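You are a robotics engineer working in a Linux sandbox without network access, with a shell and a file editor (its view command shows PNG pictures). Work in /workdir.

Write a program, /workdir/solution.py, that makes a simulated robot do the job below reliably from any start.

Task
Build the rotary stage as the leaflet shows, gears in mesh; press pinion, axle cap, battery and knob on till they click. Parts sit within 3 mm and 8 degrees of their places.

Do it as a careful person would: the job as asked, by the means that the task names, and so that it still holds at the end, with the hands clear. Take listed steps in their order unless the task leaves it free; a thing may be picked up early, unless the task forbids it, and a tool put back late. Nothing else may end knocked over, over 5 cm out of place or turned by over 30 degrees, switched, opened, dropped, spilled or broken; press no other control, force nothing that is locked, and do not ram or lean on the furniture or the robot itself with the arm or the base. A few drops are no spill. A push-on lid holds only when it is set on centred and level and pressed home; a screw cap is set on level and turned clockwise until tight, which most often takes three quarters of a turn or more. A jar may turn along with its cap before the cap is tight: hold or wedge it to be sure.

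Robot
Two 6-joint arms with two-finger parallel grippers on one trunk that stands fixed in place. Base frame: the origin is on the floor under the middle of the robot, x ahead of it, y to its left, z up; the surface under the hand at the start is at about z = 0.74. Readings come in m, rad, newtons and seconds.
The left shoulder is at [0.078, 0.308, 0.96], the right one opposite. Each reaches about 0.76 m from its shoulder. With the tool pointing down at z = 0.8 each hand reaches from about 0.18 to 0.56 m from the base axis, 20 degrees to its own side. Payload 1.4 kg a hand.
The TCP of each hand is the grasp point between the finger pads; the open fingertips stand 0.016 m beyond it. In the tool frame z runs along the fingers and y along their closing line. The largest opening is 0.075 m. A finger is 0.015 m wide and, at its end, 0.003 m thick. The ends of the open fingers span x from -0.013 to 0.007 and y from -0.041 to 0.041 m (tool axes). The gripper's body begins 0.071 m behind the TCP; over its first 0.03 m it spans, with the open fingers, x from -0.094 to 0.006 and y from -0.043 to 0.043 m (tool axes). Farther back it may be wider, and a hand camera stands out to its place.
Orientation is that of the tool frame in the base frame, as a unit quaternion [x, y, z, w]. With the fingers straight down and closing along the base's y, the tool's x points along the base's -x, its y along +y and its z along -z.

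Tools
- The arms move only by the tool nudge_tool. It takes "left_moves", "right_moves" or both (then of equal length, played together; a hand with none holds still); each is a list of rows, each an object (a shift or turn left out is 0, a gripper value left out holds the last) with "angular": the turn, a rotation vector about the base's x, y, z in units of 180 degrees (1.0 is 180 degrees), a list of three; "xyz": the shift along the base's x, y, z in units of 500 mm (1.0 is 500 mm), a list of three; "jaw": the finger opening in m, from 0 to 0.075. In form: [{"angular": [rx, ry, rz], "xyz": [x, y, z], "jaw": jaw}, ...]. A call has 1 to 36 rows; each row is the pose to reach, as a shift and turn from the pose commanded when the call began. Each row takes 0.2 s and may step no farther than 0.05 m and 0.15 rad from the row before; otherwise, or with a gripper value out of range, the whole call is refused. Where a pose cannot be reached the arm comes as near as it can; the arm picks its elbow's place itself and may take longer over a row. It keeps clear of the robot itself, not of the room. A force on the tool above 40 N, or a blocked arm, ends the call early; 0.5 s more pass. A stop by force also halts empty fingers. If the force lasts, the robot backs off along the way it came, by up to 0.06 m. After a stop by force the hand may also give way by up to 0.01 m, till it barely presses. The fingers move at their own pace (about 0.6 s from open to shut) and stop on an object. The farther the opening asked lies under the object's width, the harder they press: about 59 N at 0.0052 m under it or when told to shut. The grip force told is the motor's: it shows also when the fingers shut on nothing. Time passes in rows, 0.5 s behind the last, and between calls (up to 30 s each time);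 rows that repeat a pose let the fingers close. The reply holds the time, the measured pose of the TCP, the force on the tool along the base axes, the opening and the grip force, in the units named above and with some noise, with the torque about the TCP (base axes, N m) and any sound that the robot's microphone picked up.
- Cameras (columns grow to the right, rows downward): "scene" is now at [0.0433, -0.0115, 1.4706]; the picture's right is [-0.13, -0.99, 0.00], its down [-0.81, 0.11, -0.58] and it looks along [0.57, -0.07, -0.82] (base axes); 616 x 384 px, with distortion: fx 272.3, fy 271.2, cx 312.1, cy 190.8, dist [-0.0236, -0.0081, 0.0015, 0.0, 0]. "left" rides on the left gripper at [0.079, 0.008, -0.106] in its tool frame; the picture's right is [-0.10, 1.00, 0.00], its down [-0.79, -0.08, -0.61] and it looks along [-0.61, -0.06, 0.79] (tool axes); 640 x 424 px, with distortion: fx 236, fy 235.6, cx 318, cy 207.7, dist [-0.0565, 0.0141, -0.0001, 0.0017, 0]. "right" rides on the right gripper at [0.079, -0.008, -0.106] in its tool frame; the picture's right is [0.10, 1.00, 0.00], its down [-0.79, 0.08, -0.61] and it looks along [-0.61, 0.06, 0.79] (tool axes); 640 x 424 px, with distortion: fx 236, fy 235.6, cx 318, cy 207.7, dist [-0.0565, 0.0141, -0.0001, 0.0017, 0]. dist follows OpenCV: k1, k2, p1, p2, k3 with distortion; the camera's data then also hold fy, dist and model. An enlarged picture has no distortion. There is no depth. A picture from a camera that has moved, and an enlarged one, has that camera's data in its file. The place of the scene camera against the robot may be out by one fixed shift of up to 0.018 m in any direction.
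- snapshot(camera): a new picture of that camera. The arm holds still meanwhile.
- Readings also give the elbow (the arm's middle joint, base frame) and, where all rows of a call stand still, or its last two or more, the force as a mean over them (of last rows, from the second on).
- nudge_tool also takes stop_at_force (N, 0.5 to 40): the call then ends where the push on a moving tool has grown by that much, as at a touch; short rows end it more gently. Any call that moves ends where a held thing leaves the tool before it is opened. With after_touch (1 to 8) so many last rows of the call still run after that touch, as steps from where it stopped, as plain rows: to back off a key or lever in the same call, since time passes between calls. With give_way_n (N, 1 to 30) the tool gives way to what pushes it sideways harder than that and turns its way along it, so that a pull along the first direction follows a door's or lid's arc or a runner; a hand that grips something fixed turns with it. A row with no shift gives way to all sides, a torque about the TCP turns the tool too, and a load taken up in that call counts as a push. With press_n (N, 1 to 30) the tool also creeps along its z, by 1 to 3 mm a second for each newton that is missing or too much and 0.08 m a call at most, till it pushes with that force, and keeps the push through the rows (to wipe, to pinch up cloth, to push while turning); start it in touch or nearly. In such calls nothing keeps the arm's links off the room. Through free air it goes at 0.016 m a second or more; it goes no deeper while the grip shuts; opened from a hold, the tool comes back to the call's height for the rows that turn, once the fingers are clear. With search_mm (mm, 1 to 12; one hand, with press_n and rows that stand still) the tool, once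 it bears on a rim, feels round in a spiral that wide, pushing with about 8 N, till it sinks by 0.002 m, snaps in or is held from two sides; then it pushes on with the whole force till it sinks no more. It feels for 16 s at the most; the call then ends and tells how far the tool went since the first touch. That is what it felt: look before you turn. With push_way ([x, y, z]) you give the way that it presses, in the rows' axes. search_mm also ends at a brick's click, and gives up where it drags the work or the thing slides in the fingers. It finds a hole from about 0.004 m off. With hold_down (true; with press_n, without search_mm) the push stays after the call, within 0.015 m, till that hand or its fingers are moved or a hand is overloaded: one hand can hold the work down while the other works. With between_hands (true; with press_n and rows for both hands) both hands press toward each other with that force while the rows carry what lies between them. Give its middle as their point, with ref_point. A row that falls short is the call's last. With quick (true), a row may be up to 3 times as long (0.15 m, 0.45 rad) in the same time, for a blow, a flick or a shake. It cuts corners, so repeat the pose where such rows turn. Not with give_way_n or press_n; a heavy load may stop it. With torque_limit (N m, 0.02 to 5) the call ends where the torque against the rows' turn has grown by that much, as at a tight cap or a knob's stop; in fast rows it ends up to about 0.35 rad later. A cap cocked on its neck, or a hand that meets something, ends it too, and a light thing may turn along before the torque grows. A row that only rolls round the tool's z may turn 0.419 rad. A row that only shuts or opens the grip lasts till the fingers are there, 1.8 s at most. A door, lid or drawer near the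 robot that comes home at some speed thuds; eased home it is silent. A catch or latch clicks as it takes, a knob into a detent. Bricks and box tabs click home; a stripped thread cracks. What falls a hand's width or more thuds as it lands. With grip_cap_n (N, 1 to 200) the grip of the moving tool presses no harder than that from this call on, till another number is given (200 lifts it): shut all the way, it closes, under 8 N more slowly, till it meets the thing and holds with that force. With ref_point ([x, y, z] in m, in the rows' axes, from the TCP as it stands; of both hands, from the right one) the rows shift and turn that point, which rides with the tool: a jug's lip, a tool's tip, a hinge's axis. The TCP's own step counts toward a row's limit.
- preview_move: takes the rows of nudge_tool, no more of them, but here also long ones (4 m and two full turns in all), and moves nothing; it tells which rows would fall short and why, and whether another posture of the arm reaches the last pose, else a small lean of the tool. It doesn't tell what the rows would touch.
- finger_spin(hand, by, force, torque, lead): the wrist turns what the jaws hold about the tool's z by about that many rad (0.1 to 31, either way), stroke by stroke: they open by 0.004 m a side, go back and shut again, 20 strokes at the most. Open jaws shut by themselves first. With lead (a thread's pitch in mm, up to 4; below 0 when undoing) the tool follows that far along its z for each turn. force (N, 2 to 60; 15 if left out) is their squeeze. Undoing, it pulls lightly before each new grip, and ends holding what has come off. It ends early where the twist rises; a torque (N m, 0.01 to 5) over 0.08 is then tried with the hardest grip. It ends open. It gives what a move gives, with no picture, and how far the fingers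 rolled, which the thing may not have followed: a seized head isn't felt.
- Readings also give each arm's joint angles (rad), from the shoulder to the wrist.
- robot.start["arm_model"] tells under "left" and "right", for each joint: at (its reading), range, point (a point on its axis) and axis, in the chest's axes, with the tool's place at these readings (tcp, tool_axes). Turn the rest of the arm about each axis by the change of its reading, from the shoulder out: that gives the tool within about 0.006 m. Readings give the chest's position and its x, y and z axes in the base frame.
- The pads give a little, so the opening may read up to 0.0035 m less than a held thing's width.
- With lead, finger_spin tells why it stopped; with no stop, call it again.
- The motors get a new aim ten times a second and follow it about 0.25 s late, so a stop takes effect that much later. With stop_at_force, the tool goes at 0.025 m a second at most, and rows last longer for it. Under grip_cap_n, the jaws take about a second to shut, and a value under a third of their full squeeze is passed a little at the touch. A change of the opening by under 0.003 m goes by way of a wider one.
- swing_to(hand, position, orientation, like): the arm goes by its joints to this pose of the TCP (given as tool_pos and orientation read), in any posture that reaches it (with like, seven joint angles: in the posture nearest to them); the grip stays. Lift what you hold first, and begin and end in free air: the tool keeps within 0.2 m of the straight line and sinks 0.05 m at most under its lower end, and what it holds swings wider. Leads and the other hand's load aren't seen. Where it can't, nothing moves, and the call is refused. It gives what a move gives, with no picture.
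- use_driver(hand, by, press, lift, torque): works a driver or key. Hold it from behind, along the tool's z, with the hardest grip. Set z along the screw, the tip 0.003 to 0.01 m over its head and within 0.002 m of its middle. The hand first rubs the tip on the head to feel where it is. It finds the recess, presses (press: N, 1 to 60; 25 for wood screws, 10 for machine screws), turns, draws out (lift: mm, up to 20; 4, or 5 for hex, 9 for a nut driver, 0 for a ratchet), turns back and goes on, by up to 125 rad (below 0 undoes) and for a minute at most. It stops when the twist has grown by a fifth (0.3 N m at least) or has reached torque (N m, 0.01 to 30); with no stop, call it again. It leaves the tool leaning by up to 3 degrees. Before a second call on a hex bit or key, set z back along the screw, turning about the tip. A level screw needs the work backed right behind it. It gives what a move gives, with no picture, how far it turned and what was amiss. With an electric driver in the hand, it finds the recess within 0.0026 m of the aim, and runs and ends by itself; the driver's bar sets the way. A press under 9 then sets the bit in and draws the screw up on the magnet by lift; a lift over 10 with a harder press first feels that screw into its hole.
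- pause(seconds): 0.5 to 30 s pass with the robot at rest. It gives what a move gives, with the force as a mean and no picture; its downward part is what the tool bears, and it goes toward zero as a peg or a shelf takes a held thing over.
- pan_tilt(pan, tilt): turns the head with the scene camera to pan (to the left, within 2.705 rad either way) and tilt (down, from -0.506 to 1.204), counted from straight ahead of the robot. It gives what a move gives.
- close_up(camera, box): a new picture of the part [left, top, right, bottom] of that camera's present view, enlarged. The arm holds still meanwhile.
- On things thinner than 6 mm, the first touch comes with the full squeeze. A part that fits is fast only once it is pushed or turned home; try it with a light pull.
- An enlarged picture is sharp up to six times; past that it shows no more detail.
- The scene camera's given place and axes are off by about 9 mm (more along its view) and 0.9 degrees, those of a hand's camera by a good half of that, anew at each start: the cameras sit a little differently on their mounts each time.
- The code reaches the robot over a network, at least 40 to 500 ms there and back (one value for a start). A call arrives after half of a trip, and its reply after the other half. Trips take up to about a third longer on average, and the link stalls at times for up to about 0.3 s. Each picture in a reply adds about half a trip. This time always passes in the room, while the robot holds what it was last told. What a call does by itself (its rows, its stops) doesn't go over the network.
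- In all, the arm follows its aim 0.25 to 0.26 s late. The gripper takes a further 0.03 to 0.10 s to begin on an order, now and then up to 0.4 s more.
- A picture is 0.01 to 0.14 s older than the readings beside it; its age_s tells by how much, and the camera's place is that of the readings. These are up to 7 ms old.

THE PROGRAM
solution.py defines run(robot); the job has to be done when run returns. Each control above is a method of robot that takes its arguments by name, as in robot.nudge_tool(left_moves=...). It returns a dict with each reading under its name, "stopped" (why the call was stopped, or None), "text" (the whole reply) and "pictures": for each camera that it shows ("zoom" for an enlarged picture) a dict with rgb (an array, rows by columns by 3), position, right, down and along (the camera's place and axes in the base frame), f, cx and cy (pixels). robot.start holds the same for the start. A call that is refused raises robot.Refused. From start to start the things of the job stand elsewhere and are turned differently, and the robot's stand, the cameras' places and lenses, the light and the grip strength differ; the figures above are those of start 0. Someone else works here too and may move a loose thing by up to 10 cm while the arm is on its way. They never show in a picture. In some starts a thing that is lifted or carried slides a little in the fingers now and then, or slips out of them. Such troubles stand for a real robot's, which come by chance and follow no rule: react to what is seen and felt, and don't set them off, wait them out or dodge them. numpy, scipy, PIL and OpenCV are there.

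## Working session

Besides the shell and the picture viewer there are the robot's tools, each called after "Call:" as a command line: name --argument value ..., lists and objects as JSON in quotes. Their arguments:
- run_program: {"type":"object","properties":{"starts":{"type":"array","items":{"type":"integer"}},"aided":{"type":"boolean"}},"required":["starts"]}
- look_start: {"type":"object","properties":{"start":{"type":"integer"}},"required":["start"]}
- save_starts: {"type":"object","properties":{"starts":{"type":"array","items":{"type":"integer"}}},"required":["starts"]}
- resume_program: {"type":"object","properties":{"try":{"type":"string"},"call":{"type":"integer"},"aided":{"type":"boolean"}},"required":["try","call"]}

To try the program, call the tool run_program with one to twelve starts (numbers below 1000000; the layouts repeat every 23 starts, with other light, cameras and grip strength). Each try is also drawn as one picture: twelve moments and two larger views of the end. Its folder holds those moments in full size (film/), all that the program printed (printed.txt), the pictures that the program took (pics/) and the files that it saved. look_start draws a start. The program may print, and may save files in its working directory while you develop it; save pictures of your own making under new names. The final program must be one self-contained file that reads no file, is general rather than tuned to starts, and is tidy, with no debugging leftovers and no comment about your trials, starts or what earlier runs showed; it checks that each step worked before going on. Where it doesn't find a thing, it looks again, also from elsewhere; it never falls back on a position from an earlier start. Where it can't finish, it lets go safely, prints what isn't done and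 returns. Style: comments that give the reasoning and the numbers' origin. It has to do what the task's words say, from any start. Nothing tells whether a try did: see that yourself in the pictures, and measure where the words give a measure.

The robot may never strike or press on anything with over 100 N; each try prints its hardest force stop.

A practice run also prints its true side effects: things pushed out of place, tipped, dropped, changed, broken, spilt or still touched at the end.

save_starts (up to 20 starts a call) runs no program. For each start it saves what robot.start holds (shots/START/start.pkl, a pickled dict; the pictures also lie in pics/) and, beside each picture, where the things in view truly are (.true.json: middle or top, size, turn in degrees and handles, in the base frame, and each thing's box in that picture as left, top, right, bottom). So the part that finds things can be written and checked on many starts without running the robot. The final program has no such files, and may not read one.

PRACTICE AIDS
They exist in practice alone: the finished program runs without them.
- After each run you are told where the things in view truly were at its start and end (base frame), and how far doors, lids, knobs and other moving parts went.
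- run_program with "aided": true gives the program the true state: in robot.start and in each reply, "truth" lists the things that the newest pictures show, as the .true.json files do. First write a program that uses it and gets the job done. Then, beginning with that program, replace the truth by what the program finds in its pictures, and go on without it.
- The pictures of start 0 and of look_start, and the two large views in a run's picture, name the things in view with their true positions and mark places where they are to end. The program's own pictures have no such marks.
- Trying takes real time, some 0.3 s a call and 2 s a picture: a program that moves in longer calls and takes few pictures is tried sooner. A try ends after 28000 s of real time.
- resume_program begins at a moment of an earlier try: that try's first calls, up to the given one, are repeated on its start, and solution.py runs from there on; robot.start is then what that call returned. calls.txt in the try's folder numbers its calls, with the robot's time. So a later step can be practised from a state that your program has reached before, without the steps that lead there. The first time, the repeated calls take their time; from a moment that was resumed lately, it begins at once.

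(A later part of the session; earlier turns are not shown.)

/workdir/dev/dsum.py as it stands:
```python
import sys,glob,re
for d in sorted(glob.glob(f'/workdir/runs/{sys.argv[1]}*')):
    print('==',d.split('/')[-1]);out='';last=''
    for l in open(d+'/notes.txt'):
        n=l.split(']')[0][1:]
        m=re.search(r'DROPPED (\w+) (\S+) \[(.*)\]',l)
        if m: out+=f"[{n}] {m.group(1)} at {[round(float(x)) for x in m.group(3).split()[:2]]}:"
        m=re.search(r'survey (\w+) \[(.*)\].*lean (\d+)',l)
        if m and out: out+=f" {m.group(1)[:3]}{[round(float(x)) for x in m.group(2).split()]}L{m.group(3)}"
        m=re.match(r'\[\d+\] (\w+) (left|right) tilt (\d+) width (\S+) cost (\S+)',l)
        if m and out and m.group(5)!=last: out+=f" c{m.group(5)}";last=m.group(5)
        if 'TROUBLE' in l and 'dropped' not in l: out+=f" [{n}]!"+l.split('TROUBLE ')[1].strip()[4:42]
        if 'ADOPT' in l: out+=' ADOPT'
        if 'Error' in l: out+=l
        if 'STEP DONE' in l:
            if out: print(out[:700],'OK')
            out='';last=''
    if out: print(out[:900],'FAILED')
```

Call:
run_program --starts '[73,75,78]' --aided true

```text
start 73: the program ran to its end; ended at 214 s after 87 calls; force stops 0; side effects: none; picture: runs/033_start73/film.png
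truly, at the start (base frame, m): roller post middle [0.471, 0.331, 0.764], turned -149.0 degrees; roller post middle [0.303, 0.234, 0.764], turned 120.0 degrees; roller post middle [0.358, 0.324, 0.764], turned -82.0 degrees; brass bush middle [0.429, 0.39, 0.752], turned 118.0 degrees; gear motor middle [0.309, -0.149, 0.756], turned 125.0 degrees; yellow idler gear middle [0.664, -0.264, 0.745], turned 156.0 degrees; blue drive gear middle [0.533, -0.286, 0.752], turned 112.0 degrees; stage platter middle [0.465, 0.177, 0.759], turned -77.0 degrees; red pinion middle [0.361, -0.316, 0.749], turned 176.0 degrees; axle cap middle [0.316, -0.033, 0.746], turned -15.0 degrees; stage battery middle [0.38, -0.373, 0.752], turned -163.0 degrees; speed knob middle [0.608, -0.164, 0.748], turned 45.0 degrees; platter rest middle [0.465, 0.177, 0.75], turned -87.0 degrees; stage base middle [0.468, -0.055, 0.767], turned -90.0 degrees
truly, at the end (base frame, m): roller post middle [0.471, 0.331, 0.764], turned -149.0 degrees; roller post middle [0.303, 0.234, 0.764], turned 120.0 degrees; roller post middle [0.358, 0.324, 0.764], turned -82.0 degrees; brass bush middle [0.501, 0.063, 0.748], turned -109.0 degrees; gear motor middle [0.309, -0.149, 0.756], turned 125.0 degrees; yellow idler gear middle [0.664, -0.264, 0.745], turned 156.0 degrees; blue drive gear middle [0.533, -0.286, 0.752], turned 112.0 degrees; stage platter middle [0.466, 0.177, 0.759], turned -78.0 degrees; red pinion middle [0.361, -0.316, 0.749], turned 176.0 degrees; axle cap middle [0.316, -0.033, 0.746], turned -15.0 degrees; stage battery middle [0.38, -0.373, 0.752], turned -163.0 degrees; speed knob middle [0.608, -0.164, 0.748], turned 45.0 degrees; beech test block middle [0.363, -0.795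, 0.757], turned -85.0 degrees; bouillon box middle [0.463, -0.795, 0.756], turned -96.0 degrees
e "solution.py", line 2011, in step
    raise Trouble(f"gave up on the {name}")
<run_path>.Trouble: gave up on the bush

start 75: the program ran to its end; ended at 1121 s after 602 calls; force stops 0; side effects: none; picture: runs/033_start75/film.png
truly, at the start (base frame, m): roller post middle [0.345, 0.207, 0.764], turned 172.0 degrees; roller post middle [0.433, 0.462, 0.764], turned -48.0 degrees; roller post middle [0.296, 0.214, 0.764], turned -152.0 degrees; brass bush middle [0.31, 0.048, 0.752], turned 162.0 degrees; gear motor middle [0.578, -0.278, 0.756], turned 113.0 degrees; yellow idler gear middle [0.329, -0.066, 0.745], turned -180.0 degrees; blue drive gear middle [0.586, -0.128, 0.752], turned -139.0 degrees; stage platter middle [0.491, 0.294, 0.759], turned -81.0 degrees; red pinion middle [0.382, -0.284, 0.749], turned -126.0 degrees; axle cap middle [0.621, -0.008, 0.746], turned 33.0 degrees; stage battery middle [0.447, -0.188, 0.752], turned 114.0 degrees; speed knob middle [0.341, -0.138, 0.748], turned 148.0 degrees; platter rest middle [0.491, 0.294, 0.75], turned -91.0 degrees; stage base middle [0.468, 0.045, 0.767], turned -90.0 degrees
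truly, at the end (base frame, m): roller post middle [0.444, 0.111, 0.776], turned 132.0 degrees; roller post middle [0.538, 0.039, 0.776], turned -7.0 degrees; roller post middle [0.394, 0.263, 0.75], turned -82.0 degrees; brass bush middle [0.468, 0.045, 0.764], turned -78.0 degrees; gear motor middle [0.465, -0.018, 0.768], turned 90.0 degrees; yellow idler gear middle [0.495, -0.002, 0.781], turned -151.0 degrees; blue drive gear middle [0.468, 0.045, 0.788], turned -150.0 degrees; stage platter middle [0.491, 0.294, 0.759], turned -81.0 degrees; red pinion middle [0.465, -0.018, 0.785], turned 89.0 degrees; axle cap middle [0.495, -0.002, 0.792], turned -149.0 degrees; stage battery middle [0.447, -0.188, 0.752], turned 114.0 degrees; speed knob middle [0.341, -0.138, 0.748], turned 148.0 degrees; beech test block middle [0.363, -0.695, 0.757], turned -85.0 degrees; bouillon box middle [0.463, -0.695, 0.756], turned -96.0 degrees; platter rest middle [0.491, 0.294, 0.75], turned -91.0 degrees; gelatin box middle [0.568, -0.695, 0.755], turned -82.0 degrees
e "solution.py", line 2011, in step
    raise Trouble(f"gave up on the {name}")
<run_path>.Trouble: gave up on the post

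start 78: the program ran to its end; ended at 1007 s after 351 calls; force stops 0; side effects: none; picture: runs/033_start78/film.png
truly, at the start (base frame, m): roller post middle [0.283, -0.113, 0.764], turned -118.0 degrees; roller post middle [0.338, 0.327, 0.764], turned -143.0 degrees; roller post middle [0.582, -0.201, 0.764], turned 73.0 degrees; brass bush middle [0.345, 0.257, 0.752], turned -150.0 degrees; gear motor middle [0.413, -0.216, 0.756], turned 98.0 degrees; yellow idler gear middle [0.346, -0.292, 0.745], turned 116.0 degrees; blue drive gear middle [0.64, -0.292, 0.752], turned 174.0 degrees; stage platter middle [0.529, 0.219, 0.759], turned -102.0 degrees; red pinion middle [0.517, -0.204, 0.749], turned 64.0 degrees; axle cap middle [0.382, 0.131, 0.746], turned -28.0 degrees; stage battery middle [0.327, -0.384, 0.752], turned -57.0 degrees; speed knob middle [0.462, -0.275, 0.748], turned 119.0 degrees; beech test block middle [0.363, -0.795, 0.757], turned -85.0 degrees; stage base middle [0.468, -0.055, 0.767], turned -90.0 degrees; bouillon box middle [0.463, -0.795, 0.756], turned -96.0 degrees; platter rest middle [0.529, 0.219, 0.75], turned -112.0 degrees
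truly, at the end (base frame, m): roller post middle [0.283, -0.113, 0.764], turned -118.0 degrees; roller post middle [0.338, 0.327, 0.764], turned -143.0 degrees; roller post middle [0.582, -0.201, 0.764], turned 73.0 degrees; brass bush middle [0.468, -0.055, 0.764], turned 80.0 degrees; gear motor middle [0.466, -0.188, 0.758], turned -159.0 degrees; yellow idler gear middle [0.346, -0.292, 0.745], turned 116.0 degrees; blue drive gear middle [0.64, -0.292, 0.752], turned 174.0 degrees; stage platter middle [0.529, 0.219, 0.759], turned -102.0 degrees; red pinion middle [0.517, -0.204, 0.749], turned 64.0 degrees; axle cap middle [0.382, 0.131, 0.746], turned -28.0 degrees; stage battery middle [0.327, -0.384, 0.752], turned -57.0 degrees; speed knob middle [0.462, -0.275, 0.748], turned 119.0 degrees; stage base middle [0.468, -0.055, 0.767], turned -90.0 degrees
 "solution.py", line 2011, in step
    raise Trouble(f"gave up on the {name}")
<run_path>.Trouble: gave up on the motor
```

```bash
cd /workdir; python3 dev/dsum.py 033
```

```text
== 033_start73
[42] bush at [-123, -10]: bus[-123, 22, -4]L90 [51]!and can get at the bush [57]!and can get at the bush [63]!and can get at the bush [69]!and can get at the bush [75]!and can get at the bush [81]!and can get at the bush [87]!and can get at the bush OK
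== 033_start75
[45] bush at [0, -44]: bus[-16, -184, -4]L90 c4.8 bus[200, -161, -3]L90 c1.9 c2.2 OK
[129] motor at [58, -3]: mot[82, 11, 1]L0 c1.8 c1.0 OK
[188] pinion at [73, -2]: pin[127, 4, -13]L0 c0.2 OK
[244] idler at [78, -51]: idl[154, -74, -12]L0 c0.3 OK
[302] cap at [61, 67]: cap[63, 82, 12]L108 c6.0 c5.9 cap[132, -118, -12]L0 c0.8 OK
 [394]!right arm was stopped on its way: stop c0.3 OK
[447] post at [-55, -13]: pos[-216, -98, -2]L90 c0.4 OK
[516] post at [-90, -49]: pos[-99, -52, -1]L0 pos[-225, -48, -9]L88 c0.0 OK
 [560]!and can get at the post [566]!and can get at the post [572]!and can get at the post [578]!and can get at the post [584]!and can get at the post [590]!and can get at the post [596]!and can get at the post [602]!and can get at the post OK
== 033_start78
[43] bush at [-7, -2]: bus[-29, -12, -1]L0 c0.6 OK
[111] motor at [95, -18]: [150]!motor is nowhere to be seen [182]!motor is nowhere to be seen [218]!motor is nowhere to be seen [251]!motor is nowhere to be seen mot[-433, -225, 17]L146 c7.3 c6.8 [290]!left camera doesn't show the motor whe mot[-449, -211, 2]L90 c5.9 [325]!left camera doesn't show the motor whe mot[236, -131, -4]L0 c0.8 [351]!right camera doesn't show the motor wh OK
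```

```bash
cd /workdir; ls; ls dev src; wc -l src/*.py; cat dev/build.sh; cat /tmp/t.py
```

```text
__pycache__
dev
pics
runs
shots
solution.py
src
src_012
src_023
src_028
src_032
start0
dev:
an6.py
an6b.pkl
an6b.py
an6c.py
an6d.py
build.sh
bundle.py
calbase.py
calbase2.py
calfing.py
calfing2.py
calfing3.py
calfing4.py
calparts.py
calparts2.py
cmd.py
common.py
det_test.py
dsum.py
e1.py
e2.py
e3.py
e4.py
e5.py
ed.py
far.py
fric.py
kin.py
kin0.py
lag.pkl
lib0.py
loads.pkl
mkset.py
mont.py
plan_test.py
plot.py
show.py
stat_miss.py
summ.py
surveys.pkl
t1.py
t10.py
t11.py
t12.py
t13.py
t14.py
t15.py
t16.py
t17.py
t18.py
t19.py
t2.py
t20.py
t21.py
t22.py
t23.py
t3.py
t30.py
t31.py
t32.py
t33.py
t34.py
t35.py
t36.py
t37.py
t38.py
t4.py
t40.py
t5.py
t6.py
t7.py
t8.py
t9.py
tail0.py
tail1.py
tail2.py
tail3.py
tail_drag.py
tail_drop.py
tail_exp.py
tail_stale.py
tri0.py

src:
a_geometry.py
b_models.py
c_vision.py
d_arm.py
e_plan.py
f_scene.py
g_task.py
   236 src/a_geometry.py
   169 src/b_models.py
   177 src/c_vision.py
   379 src/d_arm.py
   238 src/e_plan.py
   312 src/f_scene.py
   518 src/g_task.py
  2029 total
#!/bin/bash
# usage: build.sh tailfile...   (dev build)
cd /workdir; cat src/*.py dev/tail0.py "$@" > solution.py; python3 -m py_compile solution.py && wc -l solution.py
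ONLY=tuple(KINDS);DROPS=dict(bush=1,motor=1,pinion=1,idler=1,cap=1,gear=1,post=3,battery=1,knob=1,platter=1);SHARE=(0.35,0.97);TRIES=8
_print=print
def print(*a,**k):
    if 'file' in k or 'looking again' not in str(a[0]): _print(*[str(x)[-120:] if 'file' not in k else x for x in a],**k)
```

```bash
cd /workdir; cat src/a_geometry.py src/b_models.py
```

```text
import copy
import itertools
import math
import re

import cv2
import numpy as np
from scipy.spatial import ConvexHull
from scipy.spatial.transform import Rotation

# Lengths are in mm and angles in degrees, except where they go to or come from the robot.
# A pose is a 4 x 4 matrix that takes a body's own coordinates to those of its parent frame.

UP = np.array([0.0, 0.0, 1.0])


def pose(shift=(0, 0, 0), turn=None):
    result = np.eye(4)
    result[:3, 3] = shift
    if turn is not None:
        result[:3, :3] = turn
    return result


def spin(vector):
    """The turn that a rotation vector (degrees) stands for."""
    return cv2.Rodrigues(np.radians(np.asarray(vector, float)))[0]


def spin_of(turn):
    return np.degrees(Rotation.from_matrix(turn[:3, :3]).as_rotvec())


def upright(x, y, z, yaw=0.0):
    return pose((x, y, z), spin((0, 0, yaw)))


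def raised(frame, by):
    return pose(UP * by) @ frame


def inverse(frame):
    return pose(-frame[:3, :3].T @ frame[:3, 3], frame[:3, :3].T)


def carry(frame, points):
    return np.asarray(points, float) @ frame[:3, :3].T + frame[:3, 3]


def turned(frame, vector, pivot):
    """The frame after a turn about a point of its parent frame."""
    turn = spin(vector)
    return pose(pivot - turn @ pivot, turn) @ frame


def unit(vectors):
    vectors = np.asarray(vectors, float)
    return vectors / np.maximum(np.linalg.norm(vectors, axis=-1, keepdims=True), 1e-9)


def heading(vector):
    return math.degrees(math.atan2(vector[1], vector[0]))


def toward(angle):
    return np.array([math.cos(math.radians(angle)), math.sin(math.radians(angle)), 0.0])


def wrap(angle, period=360.0):
    return (angle + period / 2) % period - period / 2


def lean(frame):
    """By how many degrees a body's z axis is off its parent's."""
    return math.degrees(math.acos(np.clip(frame[2, 2], -1, 1)))


def levelling(axis, goal=UP):
    """The shortest turn that lays axis on goal."""
    cross = np.cross(axis, goal)
    return unit(cross) * math.degrees(math.atan2(np.linalg.norm(cross), np.dot(axis, goal)))


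def by_score(result):
    return result[0]


def circle(radius, at=(0, 0), corners=48, phase=0.0):
    angles = math.radians(phase) + np.arange(corners) * 2 * np.pi / corners
    return np.asarray(at, float) + radius * np.c_[np.cos(angles), np.sin(angles)]


def oblong(length, width, at=(0, 0), rounding=0.0):
    signs = ((1, 1), (-1, 1), (-1, -1), (1, -1))
    arcs = [circle(rounding, (sx * (length / 2 - rounding), sy * (width / 2 - rounding)), 16, 90 * k)
            [:5 if rounding else 1] for k, (sx, sy) in enumerate(signs)]
    return np.vstack(arcs) + at


def toothed(teeth, flank):
    """A gear's outline with a tooth on the x axis; flank lists (radius, half thickness), root to tip."""
    side = np.array([(math.sqrt(r * r - h * h), h) for r, h in flank])
    tooth = np.vstack([side * (1, -1), side[::-1]])
    return np.vstack([tooth @ spin((0, 0, 360 * k / teeth))[:2, :2].T for k in range(teeth)])


# An edge is sought as a fall in one mix of red, green and blue from inside a face to outside it.
BRIGHT, DARK, EITHER, UNSEEN = "bright", "dark", "either", None
MIXES = {BRIGHT: (.33, .34, .33), DARK: (-.33, -.34, -.33), EITHER: (.33, .34, .33),
         "red": (.8, -.4, -.4), "orange": (.7, -.1, -.6), "yellow": (.45, .35, -.8),
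         "green": (-.6, .9, -.3), "blue": (-.65, -.1, .75)}
MIX_NAMES = list(MIXES)
MIX_WEIGHTS = np.array([MIXES[name] for name in MIX_NAMES], np.float32)


class Solid:
    """An outline with holes, drawn upward from z0 to z1.

    rim, foot, side and crease tell how the edges show: those of the top, the bottom and the wall against
    what lies behind, and that of an end against its own wall. A hole shows only its nearer edge, as
    bore tells; without a bore it is a window, with edges like those outside.
    """

    def __init__(self, outline, z0, z1, holes=(), fillet=0.0, foot_fillet=0.0,
                 rim=BRIGHT, crease=BRIGHT, foot=UNSEEN, side=UNSEEN, bore=BRIGHT):
        self.z0, self.z1, self.fillet, self.foot_fillet = z0, z1, fillet, foot_fillet
        self.shows = dict(rim=rim, crease=crease, foot=foot, side=side, bore=bore)
        loops = [outline] + [hole[::-1] for hole in holes]
        self.count = len(outline)
        self.start = np.vstack(loops)
        self.run = np.vstack([np.roll(loop, -1, 0) - loop for loop in loops])
        self.normal = unit(np.c_[self.run[:, 1], -self.run[:, 0]])
        self.corners = np.array([(*xy, z) for z in (z0, z1) for xy in outline])
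        self.middle = outline.mean(0)
        radii = np.linalg.norm(outline - self.middle, axis=1)
        self.radius, self.round = radii.max(), self.count > 12 and np.ptp(radii) < 1e-6

    def shifted(self, by):
        twin = copy.copy(self)
        twin.start, twin.middle, twin.corners = self.start + by[:2], self.middle + by[:2], self.corners + by
        twin.z0, twin.z1 = self.z0 + by[2], self.z1 + by[2]
        return twin

    def edges(self, eye, step):
        """Rows of (point, direction along the edge, direction out of the face, mix) as seen from eye."""
        lengths = np.linalg.norm(self.run, axis=1)
        ends = np.cumsum(lengths)
        marks = np.arange(step / 2, ends[-1], step)
        k = np.searchsorted(ends, marks)
        flat = self.start[k] + self.run[k] * (1 - (ends[k] - marks) / lengths[k])[:, None]
        zeros = np.zeros(len(k))
        # A circle's edge is taken as smooth, or its corners would seem to tell how it is turned.
        out = np.c_[np.where((self.round & (k < self.count))[:, None], unit(flat - self.middle), self.normal[k]), zeros]
        along = np.c_[-out[:, 1], out[:, 0], zeros]
        faces = np.einsum("ij,ij->i", eye[:2] - self.start, self.normal) > 0
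        outer, facing = (k < self.count) | (not self.shows["bore"]), faces[k]

        # On a face seen at under 8 degrees, holes and print blur into its outline.
        steep = abs(eye[2] - self.z1) > 0.14 * np.maximum(np.linalg.norm(eye[:2] - flat, axis=1), math.hypot(*eye[:2]))
        rows, bulky = [], (k < self.count) & (self.z1 - self.z0 > 1)
        for contour, z, fillet, way in (("rim", self.z1, self.fillet, 1), ("foot", self.z0, self.foot_fillet, -1)):
            # A rounded edge shows where the line of sight grazes it.
            sharp = np.c_[flat, zeros + z]
            core = sharp - fillet * (out + way * UP)
            normal = unit(np.cross(along, core - eye))
            grazed = core + fillet * normal * np.sign(np.einsum("ij,ij->i", normal, out + way * UP))[:, None]
            if (eye[2] - z) * way > 0:
                kinds = [(contour, grazed, out, outer & ~facing & (steep | bulky)),
                         ("crease", sharp, out, outer & facing & steep), ("bore", sharp, out, ~outer & steep)]
            else:
                kinds = [(contour, grazed, way * UP + 0 * out, outer & facing & (steep | bulky))]
            rows += [np.c_[points, along, outward, zeros + MIX_NAMES.index(self.shows[kind])][chosen]
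                     for kind, points, outward, chosen in kinds if self.shows[kind]]
        if self.shows["side"]:
            heights = np.arange(self.z0 + self.foot_fillet + step / 2, self.z1 - self.fillet, step)
            for i in np.flatnonzero(faces[:self.count] != np.roll(faces[:self.count], 1)):
                outward = unit(self.normal[i] + self.normal[(i - 1) % self.count])
                rows += [[[*self.start[i], z, *UP, *outward, 0, MIX_NAMES.index(self.shows["side"])]] for z in heights]
        return np.vstack(rows) if rows else np.zeros((0, 10))

    def covers(self, flat):
        """Which points of the plane lie within the outline and in no hole."""
        rise = flat[:, 1:] - self.start[:, 1]
        crossed = (rise >= 0) != (rise >= self.run[:, 1])
        where = self.start[:, 0] + rise * self.run[:, 0] / np.where(self.run[:, 1] == 0, 1, self.run[:, 1])
        return (crossed & (where > flat[:, :1])).sum(1) % 2 == 1

    def hides(self, points, eye):
        """Which points this solid hides from eye. The first 0.4 mm don't count: edges lie on solids."""
        rays = eye - points
        rise = np.where(np.abs(rays[:, 2]) < 1e-6, 1e-6, rays[:, 2])
        low, high = (self.z0 - points[:, 2]) / rise, (self.z1 - 0.4 * self.fillet - points[:, 2]) / rise
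        enter = np.maximum(np.minimum(low, high), (0.4 + self.fillet + self.foot_fillet) / np.linalg.norm(rays, axis=1))
        leave = np.minimum(np.maximum(low, high), 1)
        a, d = points[:, :2] + enter[:, None] * rays[:, :2], (leave - enter)[:, None] * rays[:, :2]
        nearest = np.clip(np.einsum("ij,ij->i", self.middle - a, d) / (np.einsum("ij,ij->i", d, d) + 1e-9), 0, 1)
        hidden = (enter < leave) & (np.linalg.norm(a + nearest[:, None] * d - self.middle, axis=1) < self.radius)
        if hidden.any():
            a, d = a[hidden], d[hidden]
            gx, gy = self.start[:, 0] - a[:, :1], self.start[:, 1] - a[:, 1:]
            skew = d[:, :1] * self.run[:, 1] - d[:, 1:] * self.run[:, 0] + 1e-12
            on_ray, on_edge = (gx * self.run[:, 1] - gy * self.run[:, 0]) / skew, (gx * d[:, 1:] - gy * d[:, :1]) / skew
            hidden[hidden] = ((on_ray > 0) & (on_ray < 1) & (on_edge >= 0) & (on_edge < 1)).any(1) | self.covers(a)
        return hidden

    def distance(self, points):
        """How far points are from this solid; 0 within it."""
        gap = points[:, None, :2] - self.start
        share = np.clip(np.einsum("ijk,jk->ij", gap, self.run) / np.einsum("jk,jk->j", self.run, self.run), 0, 1)
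        aside = np.linalg.norm(gap - share[..., None] * self.run, axis=2).min(1) * ~self.covers(points[:, :2])
        return np.hypot(aside, np.maximum(0, np.maximum(points[:, 2] - self.z1, self.z0 - points[:, 2])))


class Hull:
    """A convex piece of any shape. It hides what lies within margin of it; only its contour shows."""

    def __init__(self, corners, shows=UNSEEN, margin=0.0):
        self.hull, self.shows, self.margin = ConvexHull(corners), shows, margin

    def edges(self, eye, step):
        hull, rows = self.hull, [np.zeros((0, 10))]
        faces = hull.equations[:, :3] @ eye + hull.equations[:, 3] > 0
        for i, k in zip(*np.nonzero(faces[:, None] & ~faces[hull.neighbors] & bool(self.shows))):
            a, b = hull.points[np.delete(hull.simplices[i], k)]
            marks = np.arange(step / 2, np.linalg.norm(b - a), step)[:, None]
            rest = np.r_[unit(b - a), unit(a - hull.points.mean(0)), MIX_NAMES.index(self.shows)]
            rows.append(np.c_[a + marks * unit(b - a), rest + 0 * marks])
        return np.vstack(rows)

    def hides(self, points, eye):
        normals, offsets = self.hull.equations[:, :3], self.hull.equations[:, 3] - self.margin
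        height, slope = points @ normals.T + offsets, (eye - points) @ normals.T + 1e-9
        crossing = -height / slope
        enter = np.maximum(np.where(slope < 0, crossing, 0).max(1), 0)
        leave = np.minimum(np.where(slope > 0, crossing, 1).min(1), 1)
        return (leave - enter) * np.linalg.norm(eye - points, axis=1) > 0.5


# ---------------------------------------------------------------- the kit and the gripper

# All sizes were measured on the kit. The base's frame lies on the middle of the plate's top, with x to
# the right and y away as the leaflet draws it. A part's frame lies on the middle of its foot.

TABLE = -12.0  # the plate is 10 mm thick and stands on 2 mm feet
BLOCK, HUB = 20.0, 9.0  # the heights of the block on which the platter is laid out, and of its hub, sunk in that
SPINDLE, AXLE, DIAL = (0.0, 0.0), (46.94, 27.1), (79.0, -79.0)
MOTOR, BATTERY = (62.53, -2.21), (-28.0, -74.0)
SOCKETS = [tuple(70 * toward(angle)[:2]) for angle in (85, 200, 312)]


def cradle(at, length, width, gap, height, wall=2.88):
    """Two brackets that leave a gap for the fingers in the middle of each long side."""
    x, y = length / 2, width / 2
    bracket = np.array([(gap / 2, y), (gap / 2, y - wall), (x - wall, y - wall), (x - wall, wall - y),
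                        (gap / 2, wall - y), (gap / 2, -y), (x, -y), (x, y)])
    return [Solid(bracket * sign + at, 0, height) for sign in (1, -1)]


def pin(radius, at, z0, z1):
    return Solid(circle(radius, at), z0, z1, fillet=0.5, rim=EITHER, crease=UNSEEN, side=DARK)


BASE = [Solid(oblong(200, 200, rounding=4), -10, 0, fillet=3.5, foot_fillet=3.5, crease=UNSEEN, foot=BRIGHT),
        *[Solid(circle(13.42, at), 0, 10, [circle(10.42, at)]) for at in SOCKETS],
        *cradle(MOTOR, 42.8, 32.8, 16.35, 11), *cradle(BATTERY, 81.9, 27.9, 32.3, 9),
        pin(5, SPINDLE, 0, 35.8), pin(3, AXLE, 23.8, 41.2), pin(3, DIAL, 6, 16.2),
        Solid(circle(6.87, AXLE), 0, 23.8, rim=EITHER, side=DARK),
        Solid(circle(8, DIAL, 6, 30), 0, 6, rim=DARK, crease=EITHER, side=DARK, foot=DARK),
        *[Solid(circle(3.3, at), 0, 1.5, rim=DARK, crease=UNSEEN, foot=DARK)
          for at in ((87, 87), (-87, 87), (-87, -87))]]


def dyed(colour, **others):
    return {"rim": colour, "foot": colour, "side": colour, **others}


def gear(teeth, root, tip, colour, holes=()):
    flank = [(root + share * (tip - root), half) for share, half in ((0, 2.05), (.5, 1.88), (.78, 1.3), (1, .53))]
    return Solid(toothed(teeth, flank), 0, 9.5, holes, **dyed(colour))


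SHAPES = {
    "bush": [Solid(circle(8.95), 0, 23.85, [circle(5.5)], 0.3, 0.3, **dyed("yellow", crease=EITHER, side=EITHER, bore=EITHER))],
    "motor": [Solid(oblong(36, 26, rounding=0.5), 0, 22, (), 0.3, 1.8, **dyed(EITHER, crease=EITHER)),
              Solid(circle(5.8), 22, 24.1, **dyed("yellow", crease=UNSEEN)),
              Solid(circle(2.45), 24.1, 32.7, fillet=0.7, rim=EITHER, crease=UNSEEN, side=EITHER)],
    "pinion": [gear(10, 11.58, 17.4, "red"), Solid(circle(7.27), 9.5, 17.6, fillet=0.5, rim=EITHER)],
    "idler": [gear(12, 14.6, 20.4, "yellow", [circle(3.4)])],
    "cap": [Solid(circle(8), 0, 11.7, fillet=1.3, foot_fillet=0.5, **dyed("green", crease=UNSEEN))],
    "gear": [gear(24, 32.47, 38.4, "blue"), Solid(circle(15.93), 9.5, 23.4, [circle(8.5)], rim=EITHER)],
    "post": [Solid(circle(10), 0, 42.8, (), 1.7, 1.7, **dyed(DARK, crease=UNSEEN)),
             Solid(circle(5.5), 42.8, 47.5, rim=UNSEEN, crease=UNSEEN)],  # its ball mirrors the room
    "battery": [Solid(oblong(75, 20.8), 0, 23.6, **dyed(DARK, crease=EITHER))],
    "knob": [Solid(circle(10.25), 0, 11, **dyed("orange", rim=UNSEEN, crease=UNSEEN)),
             Solid(circle(9.8), 11, 17, fillet=1.5, **dyed("orange", crease=UNSEEN, foot=UNSEEN))],
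    "platter": [Solid(circle(85, corners=96), 0, 7.9, [oblong(27.9, 34.2, (x, 0), 4) for x in (31, -31)],
                      **dyed(DARK, crease=UNSEEN, bore=UNSEEN)),
                *[Solid(oblong(9.4, 1.8, (77.9, 0)) @ spin(UP * angle)[:2, :2], 7.9, 8) for angle in range(0, 360, 30)]],
}


UPRIGHT, ACROSS, ON_SIDE, ON_END, INVERTED = (0, 0, 0), (0, 0, 90), (90, 0, 0), (0, 90, 0), (180, 0, 0)


def patch(length, width, z):
    """Points all over an oblong about the z axis."""
    return np.array(list(itertools.product(np.linspace(-length, length, 25) / 2, np.linspace(-width, width, 11) / 2, [z])))


class Kind:
    """What there is to know about one kind of part.

    paint: the colour by which it is sought; the grey motor is sought by its brass collar.
    period: the turn after which it looks the same (0 if it is round).
    grips: (the turn that takes the y axis to the pads' closing line, the width between the pads).
    holds: (the fingertips' height over its foot, how far they reach past its axis when leaning most).
    entry: how far above its seat it first meets its counterpart.
    topples: the turns to the other postures in which it can rest, but for those as good as upright.
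        Upside down, motor and pinion rest askew on an edge and their shaft or hub.
    mark: where a label or a bore tells one face from the opposite one.
    catches: heights at which shut fingers can push it along without tipping it, 2 mm under an edge.
    """

    def __init__(self, name, paint, period, grips, holds, entry, topples=(), mark=None, catches=(), clicks=False):
        self.name, self.paint, self.period, self.grips, self.holds = name, paint, period, grips, holds
        self.entry, self.mark, self.catches, self.clicks = entry, mark, catches, clicks
        self.solids = SHAPES[name]
        self.painted = {"motor": self.solids[1:2], "platter": self.solids[:1]}.get(name, self.solids)
        self.corners = np.vstack([solid.corners for solid in self.solids])
        self.height = max(solid.z1 for solid in self.solids)
        self.middle = UP * self.solids[0].z1 / 2
        self.size = max(self.solids[0].radius, self.height / 2)
        self.level = TABLE + BLOCK * (name == "platter")  # on which it is laid out
        self.rests = [pose(turn=spin(turn)) @ pose(-self.middle) for turn in [UPRIGHT, *topples]]
        self.rests = [pose(-UP * carry(rest, self.corners)[:, 2].min()) @ rest for rest in self.rests]

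    def in_shade(self):
        """The same kind where it catches the light and so may be lighter than the shadow beside it."""
        twin = copy.deepcopy(self)
        for solid in twin.solids:
            solid.shows = {edge: EITHER if shows == DARK else shows for edge, shows in solid.shows.items()}
        return twin

    def yaws(self, rest, step):
        """The turns, some step apart, in which a posture looks different."""
        period = self.period if abs(rest[2, 2]) > 0.9 else 360
        return np.arange(0, period, min(step, period / 6)) if period else [0]


KINDS = {kind.name: kind for kind in (
    Kind("bush", "yellow", 0, [(UPRIGHT, 18)], [(9, 0), (13, 0)], 35.8, [ON_END], catches=[8]),
    Kind("motor", "yellow", 180, [(UPRIGHT, 26), (ACROSS, 36)], [(14, 7)], 11,
         [ON_SIDE, ON_END, (0, 146, 0), (135, 0, 0)], catches=[20]),
    Kind("pinion", "red", 36, [(ACROSS, 34.8)], [(2, 2), (4, 2)], 9,
         [ON_END, INVERTED, (0, 141, 0)], catches=[7.5, 15.6], clicks=True),
    Kind("idler", "yellow", 30, [(UPRIGHT, 40.8)], [(2, 2), (4, 2)], 17.4, [ON_END], catches=[7.5]),
    Kind("cap", "green", 0, [(UPRIGHT, 16)], [(3, 0)], 7.2, [ON_END, INVERTED], patch(9, 9, 0), [9.7], clicks=True),
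    Kind("gear", "blue", 15, [(UPRIGHT, 32)], [(13, 0)], 11.8, catches=[19]),
    Kind("post", DARK, 0, [(UPRIGHT, 20)], [(18, 0), (24, 0), (29, 0)], 10, [ON_END]),
    Kind("battery", DARK, 180, [(UPRIGHT, 21), (ON_SIDE, 23.6)], [(13, 7)], 9, [ON_SIDE, ON_END, INVERTED],
         patch(40, 13, 23.6), [21.6], clicks=True),
    Kind("knob", "orange", 0, [(UPRIGHT, 21)], [(4, 0)], 10.2, [ON_END, INVERTED], patch(9, 9, 0), [8, 15], clicks=True),
    Kind("platter", DARK, 180, [(ACROSS, 34.2)], [(0.5, 7), (2.5, -1)], 8.4))}

# The leaflet's steps in their order, each part with its seat. The gears' turns are the leaflet's, in
# which they mesh.
STEPS = [("bush", upright(*SPINDLE, 0)), ("motor", upright(*MOTOR, 0)), ("pinion", upright(*MOTOR, 24, 7.2)),
         ("idler", upright(*AXLE, 23.8, 15)), ("cap", upright(*AXLE, 34)), ("gear", upright(*SPINDLE, 24)),
         *[("post", upright(*at, 0)) for at in SOCKETS],
         ("battery", upright(*BATTERY, 0)), ("knob", upright(*DIAL, 6)), ("platter", upright(*SPINDLE, 48))]


class Part:
    def __init__(self, kind, frame):
        self.kind, self.frame, self.seated = kind, frame, False

    @property
    def middle(self):
        return carry(self.frame, self.kind.middle)

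    @property
    def landmarks(self):
        """Its round pieces in the base's frame. However it turns on its seat, they stay where they are."""
        return [solid.shifted(self.frame[:3, 3]) for solid in self.kind.solids if solid.round and self.seated]

    @property
    def top(self):
        return carry(self.frame, self.kind.corners)[:, 2].max()


# A finger's cross-sections at its tip, knee and root; y counts from the face of the pad.
FINGER = np.array([[(3.4, 0, 15.8), (4, 2.6, 15.8), (-6.5, 1.9, 15.8), (-6.5, 0, 15.8)],
                   [(10.1, 0, -11.3), (4.6, 6.9, -11.3), (-28.8, 6, -11.9), (-28.8, 0, -11.9)],
                   [(6, 0, -58), (5.3, 24.7, -58), (-60, 28, -50), (-60, 0, -46)]])


def fingers(opening, shows=UNSEEN, margin=0.0):
    """Both fingers in the tool's frame, each as two wedges."""
    return [Hull((np.vstack(FINGER[k:k + 2]) + (0, opening / 2, 0)) * (1, side, 1), shows, margin)
            for side in (1, -1) for k in (0, 1)]


# Fingers, gripper, camera and wrist, generously, as they hide things from the head.
ARM_END = [*fingers(34, margin=4), Hull(np.array(list(itertools.product((-105, 20), (-60, 60), (-230, -55))), float)),
           Hull(np.array(list(itertools.product((0, 105), (-30, 30), (-135, -80))), float))]
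```

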